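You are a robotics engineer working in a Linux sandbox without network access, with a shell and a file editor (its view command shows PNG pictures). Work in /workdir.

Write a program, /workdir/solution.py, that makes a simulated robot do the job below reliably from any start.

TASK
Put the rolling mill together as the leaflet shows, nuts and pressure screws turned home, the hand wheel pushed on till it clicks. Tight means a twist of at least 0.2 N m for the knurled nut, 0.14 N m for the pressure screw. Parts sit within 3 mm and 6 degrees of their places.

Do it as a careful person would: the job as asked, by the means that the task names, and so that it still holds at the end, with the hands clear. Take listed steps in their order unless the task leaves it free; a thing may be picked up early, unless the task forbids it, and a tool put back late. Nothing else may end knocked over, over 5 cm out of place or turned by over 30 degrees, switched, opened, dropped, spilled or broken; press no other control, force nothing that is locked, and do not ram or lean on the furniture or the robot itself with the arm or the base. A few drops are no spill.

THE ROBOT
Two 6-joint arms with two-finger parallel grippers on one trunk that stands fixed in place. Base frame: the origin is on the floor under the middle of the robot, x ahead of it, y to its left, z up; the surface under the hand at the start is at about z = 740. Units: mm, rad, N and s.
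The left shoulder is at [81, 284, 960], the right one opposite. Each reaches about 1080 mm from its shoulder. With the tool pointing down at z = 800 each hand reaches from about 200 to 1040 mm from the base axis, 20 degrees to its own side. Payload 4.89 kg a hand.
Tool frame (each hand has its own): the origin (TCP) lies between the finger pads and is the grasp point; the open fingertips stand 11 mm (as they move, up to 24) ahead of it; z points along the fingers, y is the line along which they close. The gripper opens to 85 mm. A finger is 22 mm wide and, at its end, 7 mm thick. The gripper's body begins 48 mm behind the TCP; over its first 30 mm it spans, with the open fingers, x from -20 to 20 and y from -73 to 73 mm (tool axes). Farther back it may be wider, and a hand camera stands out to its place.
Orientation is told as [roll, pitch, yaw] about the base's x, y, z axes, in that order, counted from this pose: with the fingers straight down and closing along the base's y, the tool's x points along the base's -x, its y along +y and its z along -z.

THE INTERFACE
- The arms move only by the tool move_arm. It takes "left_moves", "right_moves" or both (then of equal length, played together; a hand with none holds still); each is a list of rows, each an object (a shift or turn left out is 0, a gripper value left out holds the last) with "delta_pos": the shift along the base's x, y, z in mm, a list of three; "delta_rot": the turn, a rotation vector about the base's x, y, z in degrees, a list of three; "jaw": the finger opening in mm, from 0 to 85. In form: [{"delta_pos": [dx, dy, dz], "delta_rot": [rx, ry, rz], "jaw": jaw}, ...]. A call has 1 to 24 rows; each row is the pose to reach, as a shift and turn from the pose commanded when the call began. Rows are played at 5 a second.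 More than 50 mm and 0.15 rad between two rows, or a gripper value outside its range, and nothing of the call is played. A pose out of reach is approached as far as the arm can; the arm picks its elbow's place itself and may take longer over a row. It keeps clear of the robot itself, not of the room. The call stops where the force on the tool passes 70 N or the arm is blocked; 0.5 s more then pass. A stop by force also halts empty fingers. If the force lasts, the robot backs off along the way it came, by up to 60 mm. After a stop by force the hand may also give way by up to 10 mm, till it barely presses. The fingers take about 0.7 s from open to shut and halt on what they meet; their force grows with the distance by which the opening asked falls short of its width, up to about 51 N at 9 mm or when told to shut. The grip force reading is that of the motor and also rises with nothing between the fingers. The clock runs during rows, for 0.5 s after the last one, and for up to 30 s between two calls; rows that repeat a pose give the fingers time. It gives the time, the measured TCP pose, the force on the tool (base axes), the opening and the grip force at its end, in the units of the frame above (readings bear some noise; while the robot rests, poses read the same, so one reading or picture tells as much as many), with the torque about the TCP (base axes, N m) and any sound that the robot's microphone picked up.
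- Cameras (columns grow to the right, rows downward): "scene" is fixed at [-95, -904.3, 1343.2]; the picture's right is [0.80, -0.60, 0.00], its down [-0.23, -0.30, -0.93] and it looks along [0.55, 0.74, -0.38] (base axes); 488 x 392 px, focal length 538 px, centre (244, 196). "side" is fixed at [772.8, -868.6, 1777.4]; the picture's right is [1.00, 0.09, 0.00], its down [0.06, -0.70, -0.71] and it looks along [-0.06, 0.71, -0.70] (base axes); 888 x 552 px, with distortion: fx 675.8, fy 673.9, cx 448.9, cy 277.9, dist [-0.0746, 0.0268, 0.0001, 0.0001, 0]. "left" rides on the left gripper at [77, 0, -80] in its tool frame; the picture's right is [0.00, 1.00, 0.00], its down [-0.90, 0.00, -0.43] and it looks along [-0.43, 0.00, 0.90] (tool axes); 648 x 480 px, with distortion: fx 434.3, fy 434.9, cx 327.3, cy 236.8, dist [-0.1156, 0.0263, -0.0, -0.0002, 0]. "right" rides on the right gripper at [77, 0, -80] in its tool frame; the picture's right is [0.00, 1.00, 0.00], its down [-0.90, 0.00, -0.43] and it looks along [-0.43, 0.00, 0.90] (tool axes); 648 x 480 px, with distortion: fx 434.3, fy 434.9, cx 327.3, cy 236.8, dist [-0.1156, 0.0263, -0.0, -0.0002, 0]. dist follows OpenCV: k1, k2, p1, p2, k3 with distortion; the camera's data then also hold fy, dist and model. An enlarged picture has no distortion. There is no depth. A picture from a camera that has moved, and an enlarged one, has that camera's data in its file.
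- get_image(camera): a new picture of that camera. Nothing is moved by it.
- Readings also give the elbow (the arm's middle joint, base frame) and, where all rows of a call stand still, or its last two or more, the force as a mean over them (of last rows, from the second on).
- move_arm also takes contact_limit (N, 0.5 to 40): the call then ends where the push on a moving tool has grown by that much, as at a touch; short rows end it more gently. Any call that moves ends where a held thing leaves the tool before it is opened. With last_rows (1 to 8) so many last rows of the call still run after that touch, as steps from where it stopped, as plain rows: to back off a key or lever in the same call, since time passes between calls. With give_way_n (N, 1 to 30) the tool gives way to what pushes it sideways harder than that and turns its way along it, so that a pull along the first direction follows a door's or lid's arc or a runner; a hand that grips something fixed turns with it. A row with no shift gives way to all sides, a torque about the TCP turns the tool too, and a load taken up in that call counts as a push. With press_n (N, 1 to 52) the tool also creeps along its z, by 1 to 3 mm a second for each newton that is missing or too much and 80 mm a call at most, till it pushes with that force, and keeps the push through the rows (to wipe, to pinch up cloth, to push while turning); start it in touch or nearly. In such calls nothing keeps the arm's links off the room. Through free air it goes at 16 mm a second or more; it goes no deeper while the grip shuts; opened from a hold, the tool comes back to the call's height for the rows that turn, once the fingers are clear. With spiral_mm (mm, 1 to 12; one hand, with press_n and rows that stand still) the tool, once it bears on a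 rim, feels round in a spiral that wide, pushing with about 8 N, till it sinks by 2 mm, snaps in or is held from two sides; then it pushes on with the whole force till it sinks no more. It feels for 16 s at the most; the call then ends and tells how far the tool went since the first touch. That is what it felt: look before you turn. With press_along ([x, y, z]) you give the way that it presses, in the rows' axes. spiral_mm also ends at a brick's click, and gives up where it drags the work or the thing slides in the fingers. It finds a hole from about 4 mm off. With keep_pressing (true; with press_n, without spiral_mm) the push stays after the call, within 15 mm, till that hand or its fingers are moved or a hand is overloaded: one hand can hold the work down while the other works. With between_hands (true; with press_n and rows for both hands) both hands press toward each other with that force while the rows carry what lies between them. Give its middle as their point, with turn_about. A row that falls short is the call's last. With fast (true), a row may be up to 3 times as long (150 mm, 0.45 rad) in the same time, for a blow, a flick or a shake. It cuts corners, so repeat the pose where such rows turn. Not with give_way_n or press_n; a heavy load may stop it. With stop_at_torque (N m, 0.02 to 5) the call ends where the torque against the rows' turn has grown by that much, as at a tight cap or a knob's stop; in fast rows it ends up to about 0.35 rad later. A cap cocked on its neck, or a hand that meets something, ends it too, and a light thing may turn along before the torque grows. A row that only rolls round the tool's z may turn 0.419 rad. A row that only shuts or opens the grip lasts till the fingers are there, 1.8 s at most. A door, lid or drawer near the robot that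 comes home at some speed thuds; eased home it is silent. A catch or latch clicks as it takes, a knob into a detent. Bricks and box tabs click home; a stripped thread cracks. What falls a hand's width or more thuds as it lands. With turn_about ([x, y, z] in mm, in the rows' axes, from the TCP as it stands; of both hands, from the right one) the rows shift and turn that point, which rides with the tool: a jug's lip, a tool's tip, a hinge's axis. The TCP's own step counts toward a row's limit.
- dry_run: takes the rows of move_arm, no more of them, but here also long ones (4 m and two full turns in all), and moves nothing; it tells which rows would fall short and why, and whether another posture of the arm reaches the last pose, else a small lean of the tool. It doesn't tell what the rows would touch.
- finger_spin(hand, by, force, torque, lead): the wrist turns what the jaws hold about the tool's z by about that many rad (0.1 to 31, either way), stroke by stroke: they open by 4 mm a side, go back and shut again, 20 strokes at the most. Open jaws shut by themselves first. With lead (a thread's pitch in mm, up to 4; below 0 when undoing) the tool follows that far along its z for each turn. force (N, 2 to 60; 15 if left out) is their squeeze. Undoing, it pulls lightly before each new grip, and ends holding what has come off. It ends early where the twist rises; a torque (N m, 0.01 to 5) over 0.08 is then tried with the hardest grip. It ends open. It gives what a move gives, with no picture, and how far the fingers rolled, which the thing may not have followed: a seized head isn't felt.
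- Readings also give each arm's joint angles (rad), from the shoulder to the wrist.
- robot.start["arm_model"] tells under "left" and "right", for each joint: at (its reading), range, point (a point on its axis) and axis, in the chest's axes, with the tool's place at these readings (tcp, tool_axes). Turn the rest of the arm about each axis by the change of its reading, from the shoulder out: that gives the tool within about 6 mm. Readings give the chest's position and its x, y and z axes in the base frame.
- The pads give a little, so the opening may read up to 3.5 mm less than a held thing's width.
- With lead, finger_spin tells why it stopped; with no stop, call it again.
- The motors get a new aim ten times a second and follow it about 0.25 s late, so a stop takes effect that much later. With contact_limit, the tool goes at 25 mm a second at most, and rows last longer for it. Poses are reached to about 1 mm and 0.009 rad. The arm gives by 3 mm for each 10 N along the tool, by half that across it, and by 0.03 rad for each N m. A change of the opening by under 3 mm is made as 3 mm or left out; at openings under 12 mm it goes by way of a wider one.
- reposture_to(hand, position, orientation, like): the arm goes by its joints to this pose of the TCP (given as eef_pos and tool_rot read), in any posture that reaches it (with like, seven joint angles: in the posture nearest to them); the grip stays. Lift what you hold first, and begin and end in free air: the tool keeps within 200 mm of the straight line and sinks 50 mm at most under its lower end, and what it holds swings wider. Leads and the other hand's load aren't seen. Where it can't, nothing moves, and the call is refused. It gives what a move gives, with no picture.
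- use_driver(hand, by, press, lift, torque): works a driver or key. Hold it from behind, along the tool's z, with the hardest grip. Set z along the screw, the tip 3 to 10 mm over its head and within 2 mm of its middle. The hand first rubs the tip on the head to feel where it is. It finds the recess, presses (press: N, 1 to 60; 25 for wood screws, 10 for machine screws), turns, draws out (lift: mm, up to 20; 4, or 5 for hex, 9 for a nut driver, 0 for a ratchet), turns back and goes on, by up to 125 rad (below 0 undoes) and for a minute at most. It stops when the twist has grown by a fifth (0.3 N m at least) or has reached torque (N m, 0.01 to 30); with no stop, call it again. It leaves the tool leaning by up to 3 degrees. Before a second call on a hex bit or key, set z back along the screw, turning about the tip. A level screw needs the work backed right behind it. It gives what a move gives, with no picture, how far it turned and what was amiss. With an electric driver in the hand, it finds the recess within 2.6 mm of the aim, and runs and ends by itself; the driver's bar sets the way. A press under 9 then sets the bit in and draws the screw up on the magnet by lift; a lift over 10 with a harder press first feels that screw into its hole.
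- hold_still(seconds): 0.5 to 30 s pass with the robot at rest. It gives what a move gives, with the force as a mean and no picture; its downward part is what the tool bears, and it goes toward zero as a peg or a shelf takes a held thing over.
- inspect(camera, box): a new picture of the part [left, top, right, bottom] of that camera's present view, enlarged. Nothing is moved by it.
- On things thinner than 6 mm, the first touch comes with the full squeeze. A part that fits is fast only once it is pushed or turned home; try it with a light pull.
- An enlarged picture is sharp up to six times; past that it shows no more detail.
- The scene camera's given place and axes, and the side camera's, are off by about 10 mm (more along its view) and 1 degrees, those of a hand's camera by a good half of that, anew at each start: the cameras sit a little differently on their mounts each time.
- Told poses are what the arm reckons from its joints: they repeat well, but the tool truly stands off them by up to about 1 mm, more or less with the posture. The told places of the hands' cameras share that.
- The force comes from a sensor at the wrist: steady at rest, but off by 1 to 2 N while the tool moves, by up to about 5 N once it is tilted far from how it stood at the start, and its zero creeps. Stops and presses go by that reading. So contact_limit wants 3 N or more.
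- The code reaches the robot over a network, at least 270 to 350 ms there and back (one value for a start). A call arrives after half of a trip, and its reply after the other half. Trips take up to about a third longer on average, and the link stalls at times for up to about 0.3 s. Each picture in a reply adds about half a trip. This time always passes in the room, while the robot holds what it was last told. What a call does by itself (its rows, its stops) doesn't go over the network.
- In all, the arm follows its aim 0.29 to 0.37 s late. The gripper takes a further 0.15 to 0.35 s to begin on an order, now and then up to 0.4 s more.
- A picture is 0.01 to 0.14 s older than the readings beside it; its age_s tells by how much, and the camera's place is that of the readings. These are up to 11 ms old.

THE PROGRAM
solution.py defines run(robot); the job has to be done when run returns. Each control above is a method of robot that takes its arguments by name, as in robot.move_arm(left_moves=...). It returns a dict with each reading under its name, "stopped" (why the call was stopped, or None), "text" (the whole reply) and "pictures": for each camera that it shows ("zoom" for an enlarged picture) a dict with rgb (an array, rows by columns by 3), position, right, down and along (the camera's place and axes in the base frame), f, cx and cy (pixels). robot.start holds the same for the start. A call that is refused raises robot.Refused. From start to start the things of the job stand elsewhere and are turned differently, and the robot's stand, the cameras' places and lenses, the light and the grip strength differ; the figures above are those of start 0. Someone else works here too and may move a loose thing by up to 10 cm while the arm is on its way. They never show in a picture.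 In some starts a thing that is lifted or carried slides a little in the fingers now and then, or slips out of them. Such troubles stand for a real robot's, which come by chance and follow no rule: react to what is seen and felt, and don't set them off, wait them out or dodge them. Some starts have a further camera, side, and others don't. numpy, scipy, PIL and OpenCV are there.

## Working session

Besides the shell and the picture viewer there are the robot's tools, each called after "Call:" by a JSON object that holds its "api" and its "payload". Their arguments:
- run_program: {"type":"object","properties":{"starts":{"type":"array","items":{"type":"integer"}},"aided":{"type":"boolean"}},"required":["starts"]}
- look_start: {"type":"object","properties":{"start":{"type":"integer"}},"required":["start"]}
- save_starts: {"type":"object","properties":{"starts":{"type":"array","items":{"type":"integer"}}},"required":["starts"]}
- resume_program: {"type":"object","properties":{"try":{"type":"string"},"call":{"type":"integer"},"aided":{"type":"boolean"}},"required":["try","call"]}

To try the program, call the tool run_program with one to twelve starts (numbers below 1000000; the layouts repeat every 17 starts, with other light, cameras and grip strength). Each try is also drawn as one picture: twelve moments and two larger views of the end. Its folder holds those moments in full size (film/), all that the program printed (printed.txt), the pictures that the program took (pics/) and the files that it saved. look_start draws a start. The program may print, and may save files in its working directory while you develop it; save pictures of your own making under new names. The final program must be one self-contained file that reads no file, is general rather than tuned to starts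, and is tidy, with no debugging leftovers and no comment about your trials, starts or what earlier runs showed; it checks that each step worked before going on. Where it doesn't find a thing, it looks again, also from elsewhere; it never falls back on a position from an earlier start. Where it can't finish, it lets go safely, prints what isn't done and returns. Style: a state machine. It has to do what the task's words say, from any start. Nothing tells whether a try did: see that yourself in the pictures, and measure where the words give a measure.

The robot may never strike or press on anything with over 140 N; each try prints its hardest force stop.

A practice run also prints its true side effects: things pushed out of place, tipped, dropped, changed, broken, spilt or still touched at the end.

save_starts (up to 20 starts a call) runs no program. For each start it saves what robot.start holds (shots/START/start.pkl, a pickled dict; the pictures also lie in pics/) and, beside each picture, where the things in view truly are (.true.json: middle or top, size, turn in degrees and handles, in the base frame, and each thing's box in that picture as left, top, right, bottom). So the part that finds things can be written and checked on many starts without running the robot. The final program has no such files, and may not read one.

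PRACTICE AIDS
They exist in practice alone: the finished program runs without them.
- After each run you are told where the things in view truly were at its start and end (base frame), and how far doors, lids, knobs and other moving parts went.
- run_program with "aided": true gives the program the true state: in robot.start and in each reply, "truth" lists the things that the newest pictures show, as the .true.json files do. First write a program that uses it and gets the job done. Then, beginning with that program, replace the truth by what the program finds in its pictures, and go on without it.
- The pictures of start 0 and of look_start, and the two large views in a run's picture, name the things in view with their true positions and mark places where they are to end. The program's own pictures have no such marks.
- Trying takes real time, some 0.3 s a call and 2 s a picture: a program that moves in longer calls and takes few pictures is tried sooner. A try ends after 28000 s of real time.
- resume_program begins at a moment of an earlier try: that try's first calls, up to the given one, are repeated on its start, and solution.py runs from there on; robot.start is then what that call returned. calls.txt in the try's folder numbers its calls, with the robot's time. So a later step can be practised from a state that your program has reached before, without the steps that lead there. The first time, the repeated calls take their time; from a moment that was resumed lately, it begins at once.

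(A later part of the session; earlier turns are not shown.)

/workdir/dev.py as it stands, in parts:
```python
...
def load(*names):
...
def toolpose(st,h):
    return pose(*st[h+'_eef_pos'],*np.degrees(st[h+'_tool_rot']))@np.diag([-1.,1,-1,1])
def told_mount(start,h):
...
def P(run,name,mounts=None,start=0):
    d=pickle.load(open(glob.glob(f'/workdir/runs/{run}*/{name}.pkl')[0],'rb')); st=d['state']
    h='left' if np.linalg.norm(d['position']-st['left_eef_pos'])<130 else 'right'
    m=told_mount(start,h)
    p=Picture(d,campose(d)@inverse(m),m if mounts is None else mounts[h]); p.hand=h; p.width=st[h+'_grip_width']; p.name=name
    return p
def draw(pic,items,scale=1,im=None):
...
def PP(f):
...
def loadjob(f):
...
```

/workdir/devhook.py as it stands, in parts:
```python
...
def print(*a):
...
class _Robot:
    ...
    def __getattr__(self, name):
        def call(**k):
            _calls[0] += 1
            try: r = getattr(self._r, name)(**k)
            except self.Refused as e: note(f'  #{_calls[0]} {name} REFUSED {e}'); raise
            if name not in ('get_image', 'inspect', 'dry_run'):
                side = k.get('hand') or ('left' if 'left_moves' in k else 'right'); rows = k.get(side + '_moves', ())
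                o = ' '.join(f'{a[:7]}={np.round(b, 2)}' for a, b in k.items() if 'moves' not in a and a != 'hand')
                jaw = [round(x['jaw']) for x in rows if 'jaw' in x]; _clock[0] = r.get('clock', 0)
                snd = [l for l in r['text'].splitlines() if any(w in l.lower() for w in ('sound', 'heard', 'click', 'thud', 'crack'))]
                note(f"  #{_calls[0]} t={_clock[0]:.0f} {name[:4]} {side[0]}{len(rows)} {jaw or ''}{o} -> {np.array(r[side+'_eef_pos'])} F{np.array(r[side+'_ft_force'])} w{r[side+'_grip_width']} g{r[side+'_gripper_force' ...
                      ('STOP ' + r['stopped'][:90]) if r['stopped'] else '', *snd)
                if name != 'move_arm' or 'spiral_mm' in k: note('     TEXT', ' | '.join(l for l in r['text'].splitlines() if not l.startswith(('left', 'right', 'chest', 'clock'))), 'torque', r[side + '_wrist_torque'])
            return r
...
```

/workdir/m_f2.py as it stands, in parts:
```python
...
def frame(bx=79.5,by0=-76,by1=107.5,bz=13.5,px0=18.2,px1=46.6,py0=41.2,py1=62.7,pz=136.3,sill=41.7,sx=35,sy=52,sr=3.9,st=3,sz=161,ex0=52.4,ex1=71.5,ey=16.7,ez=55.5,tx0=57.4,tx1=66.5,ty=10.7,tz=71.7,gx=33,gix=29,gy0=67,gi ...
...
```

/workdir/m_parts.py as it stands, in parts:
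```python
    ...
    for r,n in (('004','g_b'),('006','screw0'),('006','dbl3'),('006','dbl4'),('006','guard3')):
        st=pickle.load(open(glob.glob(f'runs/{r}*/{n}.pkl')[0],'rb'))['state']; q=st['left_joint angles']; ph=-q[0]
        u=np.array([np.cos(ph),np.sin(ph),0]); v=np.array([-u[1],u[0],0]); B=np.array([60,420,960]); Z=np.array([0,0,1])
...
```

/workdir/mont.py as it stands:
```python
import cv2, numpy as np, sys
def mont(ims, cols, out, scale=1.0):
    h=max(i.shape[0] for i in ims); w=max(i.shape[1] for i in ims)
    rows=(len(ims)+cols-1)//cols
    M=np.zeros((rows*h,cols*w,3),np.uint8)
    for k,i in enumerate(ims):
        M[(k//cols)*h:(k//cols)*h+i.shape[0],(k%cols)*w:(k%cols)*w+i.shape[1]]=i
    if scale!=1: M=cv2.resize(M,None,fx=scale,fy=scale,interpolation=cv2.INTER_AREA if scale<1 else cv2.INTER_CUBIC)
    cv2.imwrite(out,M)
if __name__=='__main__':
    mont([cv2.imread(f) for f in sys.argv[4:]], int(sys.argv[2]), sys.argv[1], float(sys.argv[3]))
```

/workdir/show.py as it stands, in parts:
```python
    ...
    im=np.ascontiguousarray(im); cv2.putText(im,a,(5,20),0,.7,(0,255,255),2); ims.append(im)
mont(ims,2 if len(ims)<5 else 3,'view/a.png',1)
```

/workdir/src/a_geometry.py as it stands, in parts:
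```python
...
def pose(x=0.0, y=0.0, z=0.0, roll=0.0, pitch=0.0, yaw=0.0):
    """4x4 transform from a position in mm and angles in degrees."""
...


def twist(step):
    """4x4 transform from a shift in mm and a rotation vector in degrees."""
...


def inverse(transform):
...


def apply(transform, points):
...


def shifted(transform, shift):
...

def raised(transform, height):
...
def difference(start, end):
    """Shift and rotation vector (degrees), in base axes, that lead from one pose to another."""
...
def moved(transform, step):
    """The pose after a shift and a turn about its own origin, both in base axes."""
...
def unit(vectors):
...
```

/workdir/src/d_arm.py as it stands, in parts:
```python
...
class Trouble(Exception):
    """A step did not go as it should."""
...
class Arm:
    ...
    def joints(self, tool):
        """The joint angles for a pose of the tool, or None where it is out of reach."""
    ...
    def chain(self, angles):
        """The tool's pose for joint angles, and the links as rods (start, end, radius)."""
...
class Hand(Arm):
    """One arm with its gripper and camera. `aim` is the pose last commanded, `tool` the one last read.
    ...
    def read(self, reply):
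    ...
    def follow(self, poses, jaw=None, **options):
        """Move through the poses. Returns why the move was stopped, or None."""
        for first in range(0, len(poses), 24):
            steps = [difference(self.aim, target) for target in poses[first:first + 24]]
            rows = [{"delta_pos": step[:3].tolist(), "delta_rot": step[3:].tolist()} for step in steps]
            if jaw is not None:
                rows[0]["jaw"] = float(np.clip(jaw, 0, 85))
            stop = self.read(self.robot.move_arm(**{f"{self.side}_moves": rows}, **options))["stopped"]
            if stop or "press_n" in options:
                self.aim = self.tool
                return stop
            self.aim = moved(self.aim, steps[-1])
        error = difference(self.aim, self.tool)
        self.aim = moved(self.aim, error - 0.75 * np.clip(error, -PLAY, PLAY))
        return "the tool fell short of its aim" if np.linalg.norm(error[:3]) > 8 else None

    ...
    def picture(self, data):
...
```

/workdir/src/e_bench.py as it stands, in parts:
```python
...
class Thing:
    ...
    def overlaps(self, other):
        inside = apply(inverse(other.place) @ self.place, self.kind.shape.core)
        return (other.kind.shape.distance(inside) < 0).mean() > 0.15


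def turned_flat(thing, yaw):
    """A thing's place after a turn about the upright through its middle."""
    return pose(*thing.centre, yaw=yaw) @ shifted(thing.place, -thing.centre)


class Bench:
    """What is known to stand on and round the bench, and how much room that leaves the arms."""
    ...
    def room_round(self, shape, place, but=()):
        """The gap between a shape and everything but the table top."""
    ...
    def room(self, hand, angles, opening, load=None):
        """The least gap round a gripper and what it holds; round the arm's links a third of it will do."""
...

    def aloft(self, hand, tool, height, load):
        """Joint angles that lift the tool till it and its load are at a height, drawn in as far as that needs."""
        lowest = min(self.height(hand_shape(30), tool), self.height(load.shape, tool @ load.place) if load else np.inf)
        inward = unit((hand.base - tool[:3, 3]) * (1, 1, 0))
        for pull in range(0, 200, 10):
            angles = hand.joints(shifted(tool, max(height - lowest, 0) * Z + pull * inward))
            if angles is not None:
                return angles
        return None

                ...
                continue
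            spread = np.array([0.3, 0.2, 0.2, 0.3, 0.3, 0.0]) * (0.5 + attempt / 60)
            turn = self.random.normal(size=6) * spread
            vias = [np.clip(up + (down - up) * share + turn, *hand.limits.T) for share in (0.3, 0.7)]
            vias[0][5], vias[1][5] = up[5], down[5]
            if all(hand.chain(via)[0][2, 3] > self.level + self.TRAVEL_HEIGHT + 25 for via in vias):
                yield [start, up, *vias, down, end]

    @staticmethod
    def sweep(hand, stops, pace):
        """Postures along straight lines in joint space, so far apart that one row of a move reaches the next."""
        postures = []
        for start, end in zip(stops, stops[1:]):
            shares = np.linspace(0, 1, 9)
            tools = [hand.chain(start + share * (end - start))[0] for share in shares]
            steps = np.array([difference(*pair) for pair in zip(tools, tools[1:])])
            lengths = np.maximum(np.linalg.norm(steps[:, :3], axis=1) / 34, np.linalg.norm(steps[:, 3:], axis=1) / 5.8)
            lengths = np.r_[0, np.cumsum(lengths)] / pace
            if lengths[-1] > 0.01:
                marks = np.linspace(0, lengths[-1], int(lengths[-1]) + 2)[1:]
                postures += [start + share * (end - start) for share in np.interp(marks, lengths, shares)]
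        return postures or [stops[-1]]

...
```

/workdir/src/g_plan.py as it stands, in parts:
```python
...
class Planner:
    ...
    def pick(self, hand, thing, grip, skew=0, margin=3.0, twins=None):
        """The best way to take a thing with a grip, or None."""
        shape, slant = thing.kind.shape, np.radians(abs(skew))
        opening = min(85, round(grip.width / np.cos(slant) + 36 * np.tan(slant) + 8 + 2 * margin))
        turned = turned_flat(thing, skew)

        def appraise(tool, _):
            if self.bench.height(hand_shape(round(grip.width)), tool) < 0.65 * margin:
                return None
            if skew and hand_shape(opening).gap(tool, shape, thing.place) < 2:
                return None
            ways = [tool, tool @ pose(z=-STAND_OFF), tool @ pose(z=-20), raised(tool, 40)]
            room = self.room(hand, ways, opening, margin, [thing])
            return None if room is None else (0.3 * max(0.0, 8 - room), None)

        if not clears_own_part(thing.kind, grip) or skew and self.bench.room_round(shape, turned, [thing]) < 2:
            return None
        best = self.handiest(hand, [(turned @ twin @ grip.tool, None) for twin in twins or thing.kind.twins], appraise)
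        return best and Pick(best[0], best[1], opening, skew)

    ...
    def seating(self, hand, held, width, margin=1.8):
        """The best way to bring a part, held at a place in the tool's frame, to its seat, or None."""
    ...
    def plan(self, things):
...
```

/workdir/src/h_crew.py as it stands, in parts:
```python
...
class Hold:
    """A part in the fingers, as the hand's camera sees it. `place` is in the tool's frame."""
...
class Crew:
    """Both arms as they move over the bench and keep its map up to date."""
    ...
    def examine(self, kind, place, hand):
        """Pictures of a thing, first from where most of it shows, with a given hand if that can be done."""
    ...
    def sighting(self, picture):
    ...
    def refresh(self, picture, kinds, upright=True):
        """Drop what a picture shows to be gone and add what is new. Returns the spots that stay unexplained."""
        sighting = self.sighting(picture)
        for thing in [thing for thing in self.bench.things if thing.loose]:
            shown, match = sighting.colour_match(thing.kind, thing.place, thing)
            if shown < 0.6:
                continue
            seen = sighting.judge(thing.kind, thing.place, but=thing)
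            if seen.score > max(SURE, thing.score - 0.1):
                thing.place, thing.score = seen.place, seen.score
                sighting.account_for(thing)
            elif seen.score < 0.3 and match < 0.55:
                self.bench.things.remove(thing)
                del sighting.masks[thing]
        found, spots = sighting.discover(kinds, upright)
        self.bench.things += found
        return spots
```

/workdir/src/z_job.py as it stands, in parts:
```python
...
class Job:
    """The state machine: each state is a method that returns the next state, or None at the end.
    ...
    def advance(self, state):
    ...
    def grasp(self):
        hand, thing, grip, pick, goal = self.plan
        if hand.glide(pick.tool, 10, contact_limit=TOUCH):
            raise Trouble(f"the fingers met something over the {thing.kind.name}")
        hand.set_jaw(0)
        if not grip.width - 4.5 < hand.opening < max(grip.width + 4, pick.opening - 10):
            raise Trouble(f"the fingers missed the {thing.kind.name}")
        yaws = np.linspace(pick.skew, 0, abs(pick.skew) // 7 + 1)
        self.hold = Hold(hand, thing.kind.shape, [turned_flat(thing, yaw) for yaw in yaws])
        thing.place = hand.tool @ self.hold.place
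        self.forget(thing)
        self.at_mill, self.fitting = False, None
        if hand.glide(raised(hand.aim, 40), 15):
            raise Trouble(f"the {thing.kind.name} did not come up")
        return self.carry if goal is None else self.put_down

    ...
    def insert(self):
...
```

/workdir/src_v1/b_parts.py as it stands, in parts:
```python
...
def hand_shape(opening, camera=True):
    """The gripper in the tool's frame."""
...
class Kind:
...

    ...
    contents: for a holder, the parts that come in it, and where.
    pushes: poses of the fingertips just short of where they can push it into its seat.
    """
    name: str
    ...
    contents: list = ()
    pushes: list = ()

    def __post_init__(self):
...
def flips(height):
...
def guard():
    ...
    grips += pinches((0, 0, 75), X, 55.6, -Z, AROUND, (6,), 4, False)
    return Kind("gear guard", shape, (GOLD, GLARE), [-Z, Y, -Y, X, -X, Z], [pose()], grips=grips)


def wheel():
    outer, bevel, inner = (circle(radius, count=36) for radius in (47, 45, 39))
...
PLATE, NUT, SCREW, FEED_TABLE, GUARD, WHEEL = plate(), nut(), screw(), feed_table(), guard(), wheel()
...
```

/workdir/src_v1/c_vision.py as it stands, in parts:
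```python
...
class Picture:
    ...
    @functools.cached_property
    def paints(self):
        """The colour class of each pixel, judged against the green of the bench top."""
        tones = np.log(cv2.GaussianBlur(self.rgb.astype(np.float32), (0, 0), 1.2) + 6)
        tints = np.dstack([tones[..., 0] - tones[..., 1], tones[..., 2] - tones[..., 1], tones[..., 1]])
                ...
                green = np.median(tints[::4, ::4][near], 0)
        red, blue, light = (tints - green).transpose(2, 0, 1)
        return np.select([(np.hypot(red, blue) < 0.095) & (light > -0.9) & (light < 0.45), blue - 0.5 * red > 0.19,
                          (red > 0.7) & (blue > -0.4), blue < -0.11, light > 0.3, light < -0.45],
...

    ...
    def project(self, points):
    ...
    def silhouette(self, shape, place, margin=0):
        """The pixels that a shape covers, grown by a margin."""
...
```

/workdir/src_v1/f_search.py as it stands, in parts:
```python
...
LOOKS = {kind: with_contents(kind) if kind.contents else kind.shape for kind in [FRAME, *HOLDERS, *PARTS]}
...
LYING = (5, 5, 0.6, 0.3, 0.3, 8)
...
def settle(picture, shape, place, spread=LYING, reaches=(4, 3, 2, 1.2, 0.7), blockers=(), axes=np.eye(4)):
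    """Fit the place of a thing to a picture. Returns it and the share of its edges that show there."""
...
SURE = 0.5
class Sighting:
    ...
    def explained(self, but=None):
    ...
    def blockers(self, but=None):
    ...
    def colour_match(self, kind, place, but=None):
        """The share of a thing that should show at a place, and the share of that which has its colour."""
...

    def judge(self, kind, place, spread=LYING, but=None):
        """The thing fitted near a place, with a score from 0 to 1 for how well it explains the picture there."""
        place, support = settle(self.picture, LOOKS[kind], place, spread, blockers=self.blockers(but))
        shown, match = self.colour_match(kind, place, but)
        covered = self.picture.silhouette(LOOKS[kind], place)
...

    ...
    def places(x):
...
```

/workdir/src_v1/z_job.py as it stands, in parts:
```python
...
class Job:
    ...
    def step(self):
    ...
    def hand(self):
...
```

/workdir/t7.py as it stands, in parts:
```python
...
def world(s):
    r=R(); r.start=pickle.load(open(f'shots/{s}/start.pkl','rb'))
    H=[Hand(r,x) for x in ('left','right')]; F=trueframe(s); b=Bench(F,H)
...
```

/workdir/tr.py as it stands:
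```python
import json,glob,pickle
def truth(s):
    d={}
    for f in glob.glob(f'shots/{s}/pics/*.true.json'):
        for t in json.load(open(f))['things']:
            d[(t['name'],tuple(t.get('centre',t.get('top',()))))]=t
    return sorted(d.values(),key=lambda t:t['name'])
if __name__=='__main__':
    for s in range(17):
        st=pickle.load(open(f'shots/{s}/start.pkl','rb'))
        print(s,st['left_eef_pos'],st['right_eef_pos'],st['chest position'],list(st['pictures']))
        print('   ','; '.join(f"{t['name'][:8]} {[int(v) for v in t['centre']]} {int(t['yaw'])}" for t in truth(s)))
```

```bash
cd /workdir && python3 - <<'EOF'
def sub(f,a,b):
    s=open(f).read(); assert s.count(a)==1,(f,a,s.count(a)); open(f,'w').write(s.replace(a,b))
E='src/e_bench.py'; J='src/z_job.py'; F='src/f_search.py'; B='src/b_parts.py'; H='src/h_crew.py'
s=open(E).read(); i=s.index("    def aloft"); j=s.index("    @staticmethod\n    def sweep")
s=s[:i]+'''    def lowest(self, tool, load):
        """The height over the table of a gripper and what it holds."""
        return min(self.height(hand_shape(30), tool), self.height(load.shape, tool @ load.place) if load else np.inf)

    def aloft(self, hand, tool, height, load):
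        """Joint angles that lift the tool till it and its load are at a height, drawn in as far as that needs."""
        lifted, inward = raised(tool, max(height - self.lowest(tool, load), 0)), unit((hand.base - tool[:3, 3]) * (1, 1, 0))
        postures = (hand.joints(shifted(lifted, pull * inward)) for pull in range(0, 200, 10))
        return next((angles for angles in postures if angles is not None), None)

    def route(self, hand, target, opening, load=None):
        """Poses that lead the tool to a target, clear of everything and well over the table, or None."""
        start, end = hand.angles, hand.joints(target)
        if end is None:
            return None
        ends = [(tool[:3, 3], self.room(hand, angles, opening, load), self.lowest(tool, load))
                for tool, angles in ((hand.tool, start), (target, end))]

        def free(angles):
            tool = hand.chain(angles)[0]
            gap = min(18, *(0.7 * room - 1 + 0.1 * np.linalg.norm(tool[:3, 3] - point) for point, room, _ in ends))
            floor = min(100, *(low - 15 + 0.5 * np.linalg.norm(tool[:2, 3] - point[:2]) for point, _, low in ends))
            return (tool[2, 2] < -0.2 and self.lowest(tool, load) > floor and hand.joints(tool) is not None
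                    and self.room(hand, angles, opening, load) >= gap)

        def clear(stops):
            return all(angles is not None for angles in stops) and all(map(free, self.sweep(hand, stops)[:-1]))

        plain = [[start, self.aloft(hand, hand.tool, height, load), self.aloft(hand, target, height, load), end]
                 for height in self.TRAVEL_HEIGHT + np.array([0, 50, 90, 140])]
        near = [[start, end]] if np.linalg.norm(difference(hand.tool, target)[:2]) < 50 else []
        stops = next(filter(clear, near + plain), None)
        if stops is None:
            stops = self.explore(hand, plain[1], free)
            if stops is None:
                return None
            stops = self.straighten(stops, clear)
        return [hand.chain(angles)[0] for angles in self.sweep(hand, stops, 1.0 if load else 1.25)]

    def explore(self, hand, plain, free):
        """Postures that join the ends of a blocked way, found by growing a tree of free ones from each; or None."""
        start, up, down, end = plain
        trees = [[[start]], [[end]]]
        low = np.maximum(np.minimum(start, end) - 0.7, hand.limits[:, 0])
        high = np.minimum(np.maximum(start, end) + 0.7, hand.limits[:, 1])

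        def grow(tree, aim, most):
            branch = min(tree, key=lambda branch: np.linalg.norm((branch[-1] - aim) * (3, 3, 2.5, 1.5, 1.5, 0.7)))
            for angles in itertools.takewhile(free, self.sweep(hand, [branch[-1], aim])[:most]):
                branch = [*branch, angles]
                tree.append(branch)
            return branch

        for tree, aim in zip(trees, (up, down)):
            if aim is not None:
                grow(tree, aim, None)
        for attempt in range(500):
            one, other = trees if attempt % 2 else trees[::-1]
            first = grow(one, self.random.uniform(low, high), 6)
            second = grow(other, first[-1], None)
            if np.allclose(first[-1], second[-1]):
                return first + second[-2::-1] if attempt % 2 else second + first[-2::-1]
        return None

    @staticmethod
    def straighten(stops, clear):
        """Leave out the stops that a straight way can pass by."""
        kept = [0]
        while kept[-1] < len(stops) - 1:
            here = kept[-1]
            kept.append(next((there for there in range(len(stops) - 1, here + 1, -2)
                              if clear([stops[here], stops[there]])), here + 1))
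        return [stops[index] for index in kept]

'''+s[j:]
s=s.replace("def sweep(hand, stops, pace):","def sweep(hand, stops, pace=1.0):")
s=s.replace('''def turned_flat(thing, yaw):
    """A thing's place after a turn about the upright through its middle."""
    return pose(*thing.centre, yaw=yaw) @ shifted(thing.place, -thing.centre)
''','''    def turned(self, yaw):
        """Its place after a turn about the upright through its middle."""
        return pose(*self.centre, yaw=yaw) @ shifted(self.place, -self.centre)
''').replace('''.mean() > 0.15


    def turned''','''.mean() > 0.15

    def turned''')
open(E,'w').write(s)
sub('src/g_plan.py','turned_flat(thing, skew)','thing.turned(skew)')
sub(J,'''        yaws = np.linspace(pick.skew, 0, abs(pick.skew) // 7 + 1)
        self.hold = Hold(hand, thing.kind.shape, [turned_flat(thing, yaw) for yaw in yaws])
''','''        thing.place = pick.tool @ inverse(grip.tool)
        yaws = np.linspace(0, -pick.skew, abs(pick.skew) // 7 + 1)
        self.hold = Hold(hand, thing.kind.shape, [thing.turned(yaw) for yaw in yaws])
''')
sub(B,'''    pushes: poses of the fingertips''','''    rivals: turns that change it, but leave most of its edges where they were.
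    pushes: poses of the fingertips''')
sub(B,'''    pushes: list = ()
''','''    rivals: list = ()
    pushes: list = ()
''')
sub(B,"[pose()], grips=grips)\n\n\ndef wheel","[pose()], grips=grips,\n                rivals=flips(118)[1:])\n\n\ndef wheel")
sub(F,'''    def judge(self, kind, place, spread=LYING, but=None):
        """The thing fitted near a place, with a score from 0 to 1 for how well it explains the picture there."""
        place, support = settle(self.picture, LOOKS[kind], place, spread, blockers=self.blockers(but))
''','''    def clear_rival(self, kind, place, but):
        """The place of a thing the other way round, if its colour fills that outline clearly better; else None."""
        votes = np.where(np.isin(self.picture.paints, kind.colours), 1, -1) * ~self.explained(but)
        covered = self.picture.silhouette(kind.shape, place)
        gains = [votes[self.picture.silhouette(kind.shape, place @ turn)].sum() - votes[covered].sum()
                 for turn in kind.rivals]
        return place @ kind.rivals[np.argmax(gains)] if max(gains) > 0.02 * covered.sum() else None

    def judge(self, kind, place, spread=LYING, but=None):
        """The thing fitted near a place, with a score from 0 to 1 for how well it explains the picture there."""
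        place, support = settle(self.picture, LOOKS[kind], place, spread, blockers=self.blockers(but))
        rival = self.clear_rival(kind, place, but) if kind.rivals and spread is LYING else None
        if rival is not None:
            place, support = settle(self.picture, LOOKS[kind], rival, spread, blockers=self.blockers(but))
''')
sub(H,"if seen.score > max(SURE, thing.score - 0.1):","if seen.score > SURE and (seen.score > thing.score - 0.1 or thing.kind.rivals):")
EOF
export OMP_NUM_THREADS=1 OPENBLAS_NUM_THREADS=1
cat > t10.py <<'EOF'
# guard facing in all pictures of the runs
from dev import *
for run in sorted(glob.glob('runs/020*')):
    s=int(run.split('start')[1]); g=[t for t in truth(s%17) if t['name']=='gear guard'][0]; out=[]
    for f in sorted(glob.glob(run+'/p0[01]*.pkl'))[10:19]+sorted(glob.glob(run+'/p12[23].pkl')):
        job=loadjob(f); p=PP(f); b=job.bench; b.things=[t for t in b.things if t.kind is not GUARD]
        S=job.crew.sighting(p); T=pose(*g['centre'][:2],b.level,yaw=g['yaw']+90)
        if S.colour_match(GUARD,T)[0]<.5: continue
        r=[]
        for q in (T,T@pose(yaw=180)):
            q,sup=settle(p,GUARD.shape,q); votes=np.where(np.isin(p.paints,GUARD.colours),1,-1)*~S.explained(); c=p.silhouette(GUARD.shape,q)
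            r.append(f'{sup:.2f} '+str(np.round([(votes[p.silhouette(GUARD.shape,q@t)].sum()-votes[c].sum())/c.sum() for t in GUARD.rivals],2)))
        print(s,f[-8:-4],*r)
EOF
python3 t10.py
```

```text
17 p011 0.64 [0.06 0.06 0.06] 0.88 [-0.06  0.01  0.  ]
17 p012 0.87 [ 0.02 -0.11  0.02] 0.82 [-0.02  0.   -0.12]
17 p013 0.74 [-0.11 -0.   -0.05] 0.64 [0.12 0.07 0.12]
17 p122 0.75 [ 0.2  -0.3   0.19] 0.81 [-0.16 -0.   -0.41]
17 p123 0.77 [ 0.09 -0.27  0.09] 0.71 [-0.08  0.   -0.33]
18 p011 0.92 [ 0.02 -0.02  0.02] 0.84 [-0.02 -0.   -0.04]
18 p012 0.90 [ 0.01 -0.14  0.01] 0.93 [-0.01 -0.   -0.15]
18 p013 0.81 [-0.08  0.   -0.01] 0.49 [0.08 0.07 0.08]
18 p014 0.94 [0. 0. 0.] 0.94 [-0. -0.  0.]
21 p010 0.73 [-0.08 -0.36 -0.08] 0.67 [ 0.09  0.   -0.24]
21 p014 0.70 [-0.07 -0.17 -0.07] 0.73 [ 0.07 -0.   -0.09]
21 p015 0.95 [-0.18 -0.   -0.36] 0.52 [ 0.22 -0.22  0.22]
26 p011 0.96 [ 0.   -0.07 -0.09] 0.96 [-0.   -0.09 -0.07]
26 p014 0.87 [ 0.   -0.04  0.  ] 0.90 [ 0.01  0.   -0.04]
```

```bash
cd /workdir && export OMP_NUM_THREADS=1 OPENBLAS_NUM_THREADS=1 && cat > t10.py <<'EOF'
from dev import *
ims=[]
PAL=np.array([[60,140,60],[200,80,0],[0,0,220],[0,200,255],[255,255,255],[0,0,0],[128,128,128]],np.uint8)
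for s,n in ((17,11),(17,12),(17,13),(18,11),(18,12),(18,13),(21,10),(21,14),(21,15)):
    g=[t for t in truth(s%17) if t['name']=='gear guard'][0]; p=PP(f'runs/020_start{s}/p{n:03d}.pkl'); T=pose(*g['centre'][:2],739.5,yaw=g['yaw']+90)
    T,_=settle(p,GUARD.shape,T); c=p.project(g['centre'])[0].astype(int); im=draw(p,[(GUARD.shape,inverse(p.camera)@T)])
    def crop(a): a=cv2.copyMakeBorder(np.ascontiguousarray(a),200,200,200,200,0); return np.ascontiguousarray(a[c[1]+90:c[1]+310,c[0]+90:c[0]+310])
    ims.append(np.hstack([crop(im),crop(PAL[p.paints])])); cv2.putText(ims[-1],f'{s} {n}',(5,15),0,.5,(255,255,255),1)
mont(ims,3,'view/a.png',1)
EOF
python3 t10.py
```

```text
(no output)
```

View /workdir/view/a.png

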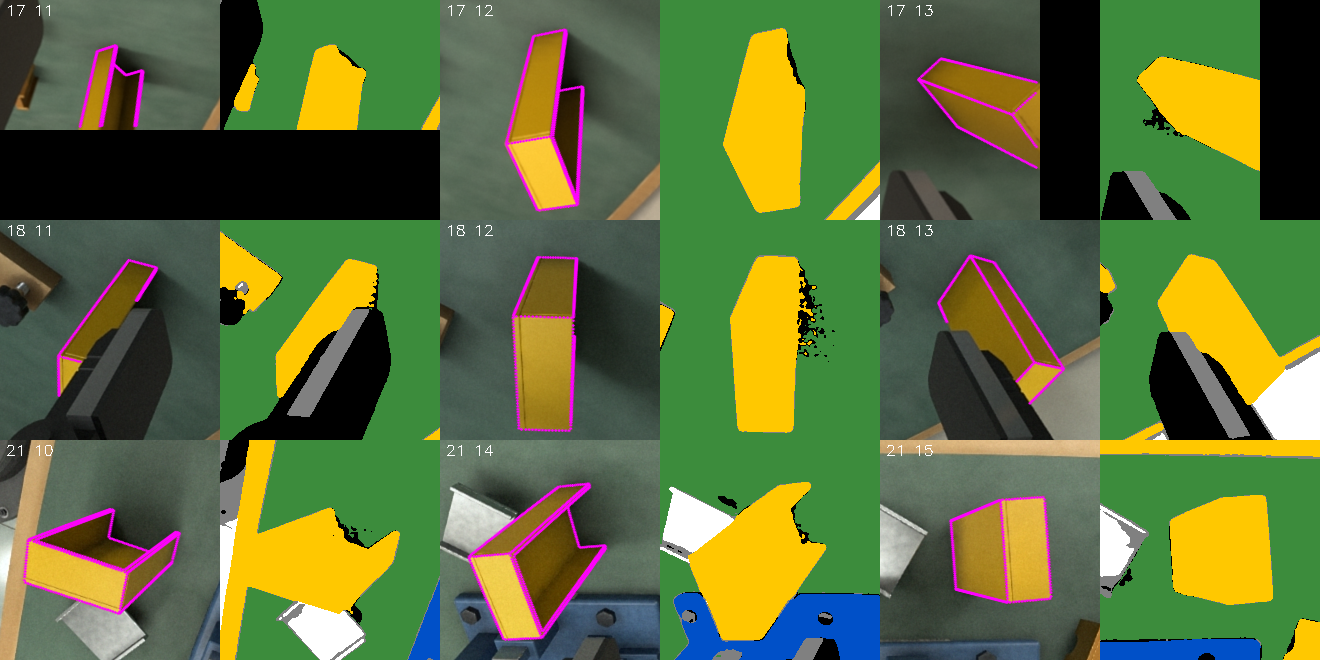

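```bash
cd /workdir && python3 - <<'EOF'
def sub(f,a,b):
    s=open(f).read(); assert s.count(a)==1,(f,a,s.count(a)); open(f,'w').write(s.replace(a,b))
C='src/c_vision.py'; F='src/f_search.py'
sub(C,'''    def paints(self):
        """The colour class of each pixel, judged against the green of the bench top."""
''','''    def tints(self):
        """How much redder, bluer and lighter than the green of the bench top each pixel is."""
''')
sub(C,'''        red, blue, light = (tints - green).transpose(2, 0, 1)
''','''        return tints - green

    @functools.cached_property
    def paints(self):
        """The colour class of each pixel."""
        red, blue, light = self.tints.transpose(2, 0, 1)
''')
sub(F,'''        votes = np.where(np.isin(self.picture.paints, kind.colours), 1, -1) * ~self.explained(but)
        covered = self.picture.silhouette(kind.shape, place)
''','''        shown, hues = ~self.explained(but), self.picture.tints[..., :2]
        covered = self.picture.silhouette(kind.shape, place) & shown
        if covered.sum() < 200:
            return None
        own = np.median(hues[covered], 0)
        votes = np.sign(hues @ own - 0.45 * own @ own) * shown
''')
EOF
export OMP_NUM_THREADS=1 OPENBLAS_NUM_THREADS=1
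cat > t10.py <<'EOF'
from dev import *
for run in sorted(glob.glob('runs/020*')):
    s=int(run.split('start')[1]); g=[t for t in truth(s%17) if t['name']=='gear guard'][0]; out=[]
    for f in sorted(glob.glob(run+'/p0[01]*.pkl'))[10:19]+sorted(glob.glob(run+'/p12[23].pkl')):
        job=loadjob(f); p=PP(f); b=job.bench; b.things=[t for t in b.things if t.kind is not GUARD]
        S=job.crew.sighting(p); T=pose(*g['centre'][:2],b.level,yaw=g['yaw']+90)
        if S.colour_match(GUARD,T)[0]<.5: continue
        r=[]
        for q in (T,T@pose(yaw=180)):
            q,sup=settle(p,GUARD.shape,q); sh=~S.explained(); hu=p.tints[...,:2]; c=p.silhouette(GUARD.shape,q)&sh; own=np.median(hu[c],0); votes=np.sign(hu@own-.45*own@own)*sh
            r.append(f'{sup:.2f} '+str(np.round([(votes[p.silhouette(GUARD.shape,q@t)].sum()-votes[c].sum())/c.sum() for t in GUARD.rivals],2)))
        print(s,f[-8:-4],*r,own)
EOF
python3 t10.py; python3 -c "
from dev import *
print([ (np.diag(t)[:3].round()) for t in GUARD.rivals])"
```

```text
17 p011 0.64 [-0.09 -0.09 -0.09] 0.88 [0.07 0.01 0.  ] [ 0.41 -1.46]
17 p012 0.87 [-0.06 -0.18 -0.06] 0.82 [ 0.05 -0.   -0.11] [ 0.41 -1.17]
17 p013 0.74 [-0.1   0.   -0.05] 0.64 [0.11 0.05 0.11] [ 0.41 -1.28]
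17 p122 0.75 [-0.18 -0.66 -0.18] 0.81 [ 0.14  0.   -0.4 ] [ 0.4  -0.88]
17 p123 0.77 [-0.12 -0.53 -0.12] 0.71 [ 0.1   0.   -0.37] [ 0.42 -1.03]
18 p011 0.92 [-0.05 -0.12 -0.05] 0.84 [ 0.05  0.   -0.07] [ 0.42 -1.64]
18 p012 0.90 [ 0.   -0.14  0.  ] 0.93 [-0.    0.   -0.15] [ 0.42 -1.06]
18 p013 0.81 [-0.11 -0.   -0.01] 0.49 [0.11 0.1  0.11] [ 0.45 -1.62]
18 p014 0.94 [-0. -0.  0.] 0.94 [0. 0. 0.] [ 0.43 -1.61]
21 p010 0.73 [-0.15 -0.44 -0.15] 0.67 [ 0.13  0.   -0.24] [ 0.37 -0.94]
21 p014 0.70 [-0.15 -0.27 -0.15] 0.73 [ 0.13 -0.   -0.12] [ 0.41 -1.07]
21 p015 0.95 [-0.18 -0.   -0.36] 0.52 [ 0.21 -0.23  0.21] [ 0.38 -0.96]
26 p011 0.96 [ 0.   -0.06 -0.09] 0.96 [-0.   -0.09 -0.07] [ 0.4  -1.01]
26 p014 0.87 [-0.02 -0.06 -0.02] 0.90 [ 0.02 -0.   -0.04] [ 0.43 -1.33]
[array([-1., -1.,  1.]), array([ 1., -1., -1.]), array([-1.,  1., -1.])]
```

```bash
cd /workdir && python3 - <<'EOF'
def sub(f,a,b):
    s=open(f).read(); assert s.count(a)==1,(f,a,s.count(a)); open(f,'w').write(s.replace(a,b))
F='src/f_search.py'
s=open(F).read(); i=s.index("    def clear_rival"); j=s.index("    def judge")
s=s[:i]+'''    def right_way_round(self, kind, place, but):
        """The place of a thing, or one of its rivals if the thing's own hue fills that outline clearly better."""
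        shown, hues = ~self.explained(but), self.picture.tints[..., :2]
        covered = self.picture.silhouette(kind.shape, place) & shown
        if covered.sum() < 200:
            return place
        own = np.median(hues[covered], 0)
        votes = np.sign(hues @ own - 0.45 * own @ own) * shown
        best, most = place, votes[covered].sum()
        for turn in kind.rivals:
            count = votes[self.picture.silhouette(kind.shape, place @ turn)].sum()
            if count > most + 0.025 * covered.sum():
                best, most = place @ turn, count
        return best

'''+s[j:]
s=s.replace('''        rival = self.clear_rival(kind, place, but) if kind.rivals and spread is LYING else None
        if rival is not None:
            place, support = settle(self.picture, LOOKS[kind], rival, spread, blockers=self.blockers(but))
''','''        if kind.rivals and spread is LYING:
            place = self.right_way_round(kind, place, but)
            place, support = settle(self.picture, LOOKS[kind], place, spread, blockers=self.blockers(but))
''')
open(F,'w').write(s)
EOF
cat > t11.py <<'EOF'
# kinematic dry run of the whole state machine: t11.py layout[:seed] ...
import dev,time,sys
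from dev import *
from t7 import world
from types import SimpleNamespace as NS
G=Job.advance.__globals__
class Fake:
    Refused=KeyError
    def __init__(s,start): s.start=start; s.rows=0
    def reply(s,h,T,w):
        a=h.joints(T)
        if a is None: raise Trouble('UNREACHABLE')
        return {'stopped':None,'text':'heard: snap rose to the torque',h.side+'_eef_pos':T[:3,3],h.side+'_tool_rot':Rotation.from_matrix((T@pose(pitch=-180))[:3,:3]).as_euler('xyz'),h.side+'_joint angles':np.insert(a,2,0),h.side+'_grip_width':w,h.side+'_gripper_force':0}
    def move_arm(s,**k):
        h=s.job.hands['left_moves' not in k]; rows=k[h.side+'_moves']; w=rows[0].get('jaw',h.opening); s.rows+=len(rows); last=h.aim
        for r in rows:
            T=moved(h.aim,np.r_[r['delta_pos'],r['delta_rot']]); d=difference(last,T); last=T
            assert np.linalg.norm(d[:3])<50 and np.linalg.norm(d[3:])<8.59,d
        if w==0: w=s.job.plan.grip.width
        return s.reply(h,T,w)
    def finger_spin(s,hand,**k):
        h=s.job.hand; return s.reply(h,s.job.seating.tool,h.opening)
class FHold:
    lasts=True
    def __init__(s,hand,shape,places): s.shape,s.place,s.width=shape,inverse(hand.tool)@places[0]@twist(rng.normal(size=6)*.3),hand.opening
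    def follow(s,p): return 0
G['Hold']=FHold; G['note']=lambda *a:None
Hand.look=lambda h:NS(tool=h.tool)
Crew.sighting=lambda s,p:NS(judge=lambda k,pl,but=None:Thing(k,pl))
Crew.frame_in=lambda s,p,x:s.bench.frame.place
Crew.refresh=lambda s,p,k,u=True:[]
def find(s,step,hand):
    p=next(s.examine(step.kind,s.bench.frame.place@step.seat,hand),None)
    if p is None: out.append('NOVIEW')
    return 9 if step.thread and not job.tight else 0
Crew.find_in_seat=find
_ex=Bench.explore
def ex(s,*a):
    t=time.time(); r=_ex(s,*a); out.append(f'X{"" if r else "FAIL"}{len(job.done)}:{time.time()-t:.0f}s'); return r
Bench.explore=ex
_fg=Job.forget
Job.search=lambda s:(s.bench.things.append(s.plan.thing) if s.plan and s.plan.thing not in s.bench.things else 0,s.choose)[1]
G['print']=lambda *a:out.append(f'[{len(job.done)} {str(a[0])[:60]}]')
for arg in sys.argv[1:]:
    s,seed=(list(map(int,arg.split(':')))+[0])[:2]; rng=np.random.default_rng(seed); out=[]; t0=time.time()
    b=world(s); r=Fake(pickle.load(open(f'shots/{s}/start.pkl','rb'))); job=r.job=Job(r); b.hands=job.hands; job.bench=b; job.crew=Crew(job.hands,b)
    free=[t for t in b.things if t.loose and t.kind.stand is None]
    for t in free[-1:]+(list(rng.choice(free,4)) if seed else []):   # the unseen nut, and things moved by someone
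        old=t.place
        for k in range(200):
            t.place=(b.frame.place@pose(rng.uniform(-220,200),rng.uniform(-200,300)) if t is free[-1] else shifted(old,np.r_[rng.uniform(-70,70,2),0])@pose(yaw=rng.uniform(-30,30)))
            c=apply(inverse(b.frame.place),t.centre)
            if b.room_round(t.kind.shape,t.place,[t])>15 and c[0]>-225 and c[1]<500: break
        else: t.place=old
    job.run(job.survey)
    print(arg,' '.join(out),r.rows,'rows',round(time.time()-t0),'s',flush=True)
EOF
export OMP_NUM_THREADS=1 OPENBLAS_NUM_THREADS=1
(timeout 570 python3 t11.py 4 1 9 10 3 7 15 8 > o1.txt 2>&1 &  timeout 570 python3 t11.py 0 2 5 6 11 12 13 14 16 > o2.txt 2>&1; wait); cut -c1-600 o1.txt o2.txt
```

```text
4 X3:0s X9:1s [20 The rolling mill is put together.] 1770 rows 14 s
1 [20 The rolling mill is put together.] 1725 rows 20 s
9 X4:0s X4:0s [20 The rolling mill is put together.] 1836 rows 15 s
10 X9:0s [20 The rolling mill is put together.] 1479 rows 14 s
3 [20 The rolling mill is put together.] 1466 rows 13 s
7 X8:0s [20 The rolling mill is put together.] 1805 rows 21 s
15 [20 The rolling mill is put together.] 1750 rows 12 s
8 [20 The rolling mill is put together.] 1856 rows 28 s
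0 X9:0s [20 The rolling mill is put together.] 1686 rows 13 s
2 X13:0s X13:0s [20 The rolling mill is put together.] 1869 rows 20 s
5 X0:0s [20 The rolling mill is put together.] 1360 rows 11 s
6 [20 The rolling mill is put together.] 1532 rows 14 s
11 X13:0s X13:0s [20 The rolling mill is put together.] 1658 rows 21 s
12 [20 The rolling mill is put together.] 1475 rows 12 s
13 [20 The rolling mill is put together.] 1666 rows 17 s
14 [20 The rolling mill is put together.] 1394 rows 11 s
16 [20 The rolling mill is put together.] 1688 rows 17 s
```

```bash
cd /workdir && ls && wc -l src/*.py && cat build.py && cat devhook.py
```

```text
build.py
dev.py
devhook.py
exlib.py
kin0.py
leaf.py
m_cal.py
m_f2.py
m_frame.py
m_joint.py
m_parts.py
m_w.py
mont.py
mounts0.pkl
mounts1.pkl
mounts2.pkl
o1.txt
o2.txt
pics
runs
shots
show.py
solution.py
src
src_v1
start0
t1.py
t10.py
t11.py
t2.py
t3.py
t4.py
t5.py
t6.py
t7.py
t8.py
t9.py
tr.py
tri.py
view
x_wheel.py
   218 src/a_geometry.py
   296 src/b_parts.py
   186 src/c_vision.py
   167 src/d_arm.py
   189 src/e_bench.py
   251 src/f_search.py
   241 src/g_plan.py
   167 src/h_crew.py
   413 src/z_job.py
  2128 total
import glob,sys,pickle,base64,zlib,re
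s=''.join(open(f).read() for f in sorted(glob.glob('/workdir/src/*.py')))
if 'final' in sys.argv: s=re.sub(r'(?m)^ *note\(.*\n','',s)
else: s+=open('/workdir/devhook.py').read()
for a in sys.argv[1:]:
    if a.endswith('.py'): s+='\n'+open(a).read()
    elif a.endswith('.pkl'):
        s+='\nRESUME = '+repr(base64.b64encode(zlib.compress(open(a,'rb').read())).decode())+'\n'; print('resume at call',pickle.load(open(a,'rb'))['calls'])
    elif '=' in a: s+='\n'+a+'\n'
open('/workdir/solution.py','w').write(s)
compile(s,'solution.py','exec'); print(len(s.splitlines()),'lines')


# ---- development only
import pickle as _pk, time as _time, builtins as _b, base64 as _b64, zlib as _zl, traceback as _tb
np.set_printoptions(precision=2, suppress=True, linewidth=200)
_count = itertools.count()
_calls = [0]; _clock = [0.0]
RESUME = None; STOP_AT = 99; EXTRA = None; STEPS = None; HOOK = None
def note(*a, **k):
    with open('log.txt', 'a') as f: _b.print(*[round(float(x), 2) if isinstance(x, (float, np.floating)) else x for x in a], file=f)
def print(*a):
    note('!!', *a); _b.print(*[str(x)[:110] for x in a])
_picture = Hand.picture
def _saving(self, data):
    n = next(_count)
    d = dict(data, rgb=cv2.imencode('.png', np.asarray(data['rgb']))[1], side=self.side, told=TOLD_MOUNT, mount=self.mount, opening=self.opening,
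             state=_dump(_job[0]) if _job and _job[0].bench else None)
    _pk.dump(d, open(f'p{n:03d}.pkl', 'wb'))
    note(f'  [p{n:03d} {self.side}]')
    return _picture(self, data)
Hand.picture = _saving
_job = []
class _Robot:
    def __init__(self, robot): self._r = robot; self.start = robot.start; self.Refused = robot.Refused
    def __getattr__(self, name):
        def call(**k):
            _calls[0] += 1
            try: r = getattr(self._r, name)(**k)
            except self.Refused as e: note(f'  #{_calls[0]} {name} REFUSED {e}'); raise
            if name not in ('get_image', 'inspect', 'dry_run'):
                side = k.get('hand') or ('left' if 'left_moves' in k else 'right'); rows = k.get(side + '_moves', ())
                o = ' '.join(f'{a[:7]}={np.round(b, 2)}' for a, b in k.items() if 'moves' not in a and a != 'hand')
                jaw = [round(x['jaw']) for x in rows if 'jaw' in x]; _clock[0] = r.get('clock', 0)
                snd = [l for l in r['text'].splitlines() if any(w in l.lower() for w in ('sound', 'heard', 'click', 'thud', 'crack'))]
                note(f"  #{_calls[0]} t={_clock[0]:.0f} {name[:4]} {side[0]}{len(rows)} {jaw or ''}{o} -> {np.array(r[side+'_eef_pos'])} F{np.array(r[side+'_ft_force'])} w{r[side+'_grip_width']} g{r[side+'_gripper_force']}",
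                      ('STOP ' + r['stopped'][:90]) if r['stopped'] else '', *snd)
                if name != 'move_arm' or 'spiral_mm' in k: note('     TEXT', ' | '.join(l for l in r['text'].splitlines() if not l.startswith(('left', 'right', 'chest', 'clock'))), 'torque', r[side + '_wrist_torque'])
            return r
        return call
_KINDS = {k.name: k for k in [FRAME, *HOLDERS, *PARTS]}
def _dump(job):
    th = job.bench.things; L = _LEAF[0]
    return dict(things=[(t.kind.name, t.place, t.loose, t.score) for t in th], done=[(L.index(s), th.index(t)) for s, t in job.done.items() if t in th], calls=_calls[0],
                held=job.hold and job.plan and (job.plan.thing.kind.name, job.hold.place), step=job.step and L.index(job.step),
                mounts=[((h.bias, h.looks), h.mount, h.aim) for h in job.hands], start=_START[0])
_START = [None]; _LEAF = [None]
_advance = Job.advance
def _logged(self, state):
    if state.__name__ == 'next_step':
        _pk.dump(_dump(self), open(f'state{len(self.done):02d}_{_calls[0]}.pkl', 'wb'))
        if len(self.done) >= STOP_AT: return None
    else: note(f'== {state.__name__} step {len(self.done)} {self.name if self.step else ""} cpu {_time.process_time():.0f}')
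    if HOOK: HOOK(self, state)
    new = _advance(self, state)
    if new and new.__name__ == 'approach':
        p = self.plan; note('plan', p.hand.side, p.thing.kind.name, p.thing.centre, 'tilt', angle_between(p.pick.tool[:3, 2], -Z), 'skew', p.pick.skew, 'w', p.grip.width, 'goal', None if p.goal is None else p.goal[:3, 3])
    return new
Job.advance = _logged
_real_run = run
_init = Job.__init__
def _init2(self, robot):
    _init(self, robot); _job.append(self); _LEAF[0] = self.steps
    if STEPS: self.steps = [self.steps[i] for i in STEPS] + [s for i, s in enumerate(self.steps) if i not in STEPS]
Job.__init__ = _init2
def run(robot):
    try: _dev_run(_Robot(robot))
    except Exception: note(_tb.format_exc()); raise
def _dev_run(robot):
    if RESUME is None:
        s = robot.start; _START[0] = {'arm_model': s['arm_model'], 'chest position': s['chest position']}
        return _real_run(robot)
    d = _pk.loads(_zl.decompress(_b64.b64decode(RESUME))); _START[0] = d['start']; _calls[0] = d['calls']
    now = robot._r.hold_still(seconds=0.5); _calls[0] += 1
    robot.start = {**now, **d['start']}
    job = Job(robot)
    for h, (told, mount, aim) in zip(job.hands, d['mounts']): (h.bias, h.looks), h.mount, h.aim = told, mount, aim; h.read(now)
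    things = [Thing(_KINDS[n], p, l, s) for n, p, l, s in d['things']]
    job.bench = Bench(things[0].place, job.hands); job.bench.frame = things[0]; job.bench.things = things
    job.crew = Crew(job.hands, job.bench); job.done = {_LEAF[0][s]: things[i] for s, i in d['done']}
    if EXTRA: return EXTRA(job)
    job.run(job.next_step)
```

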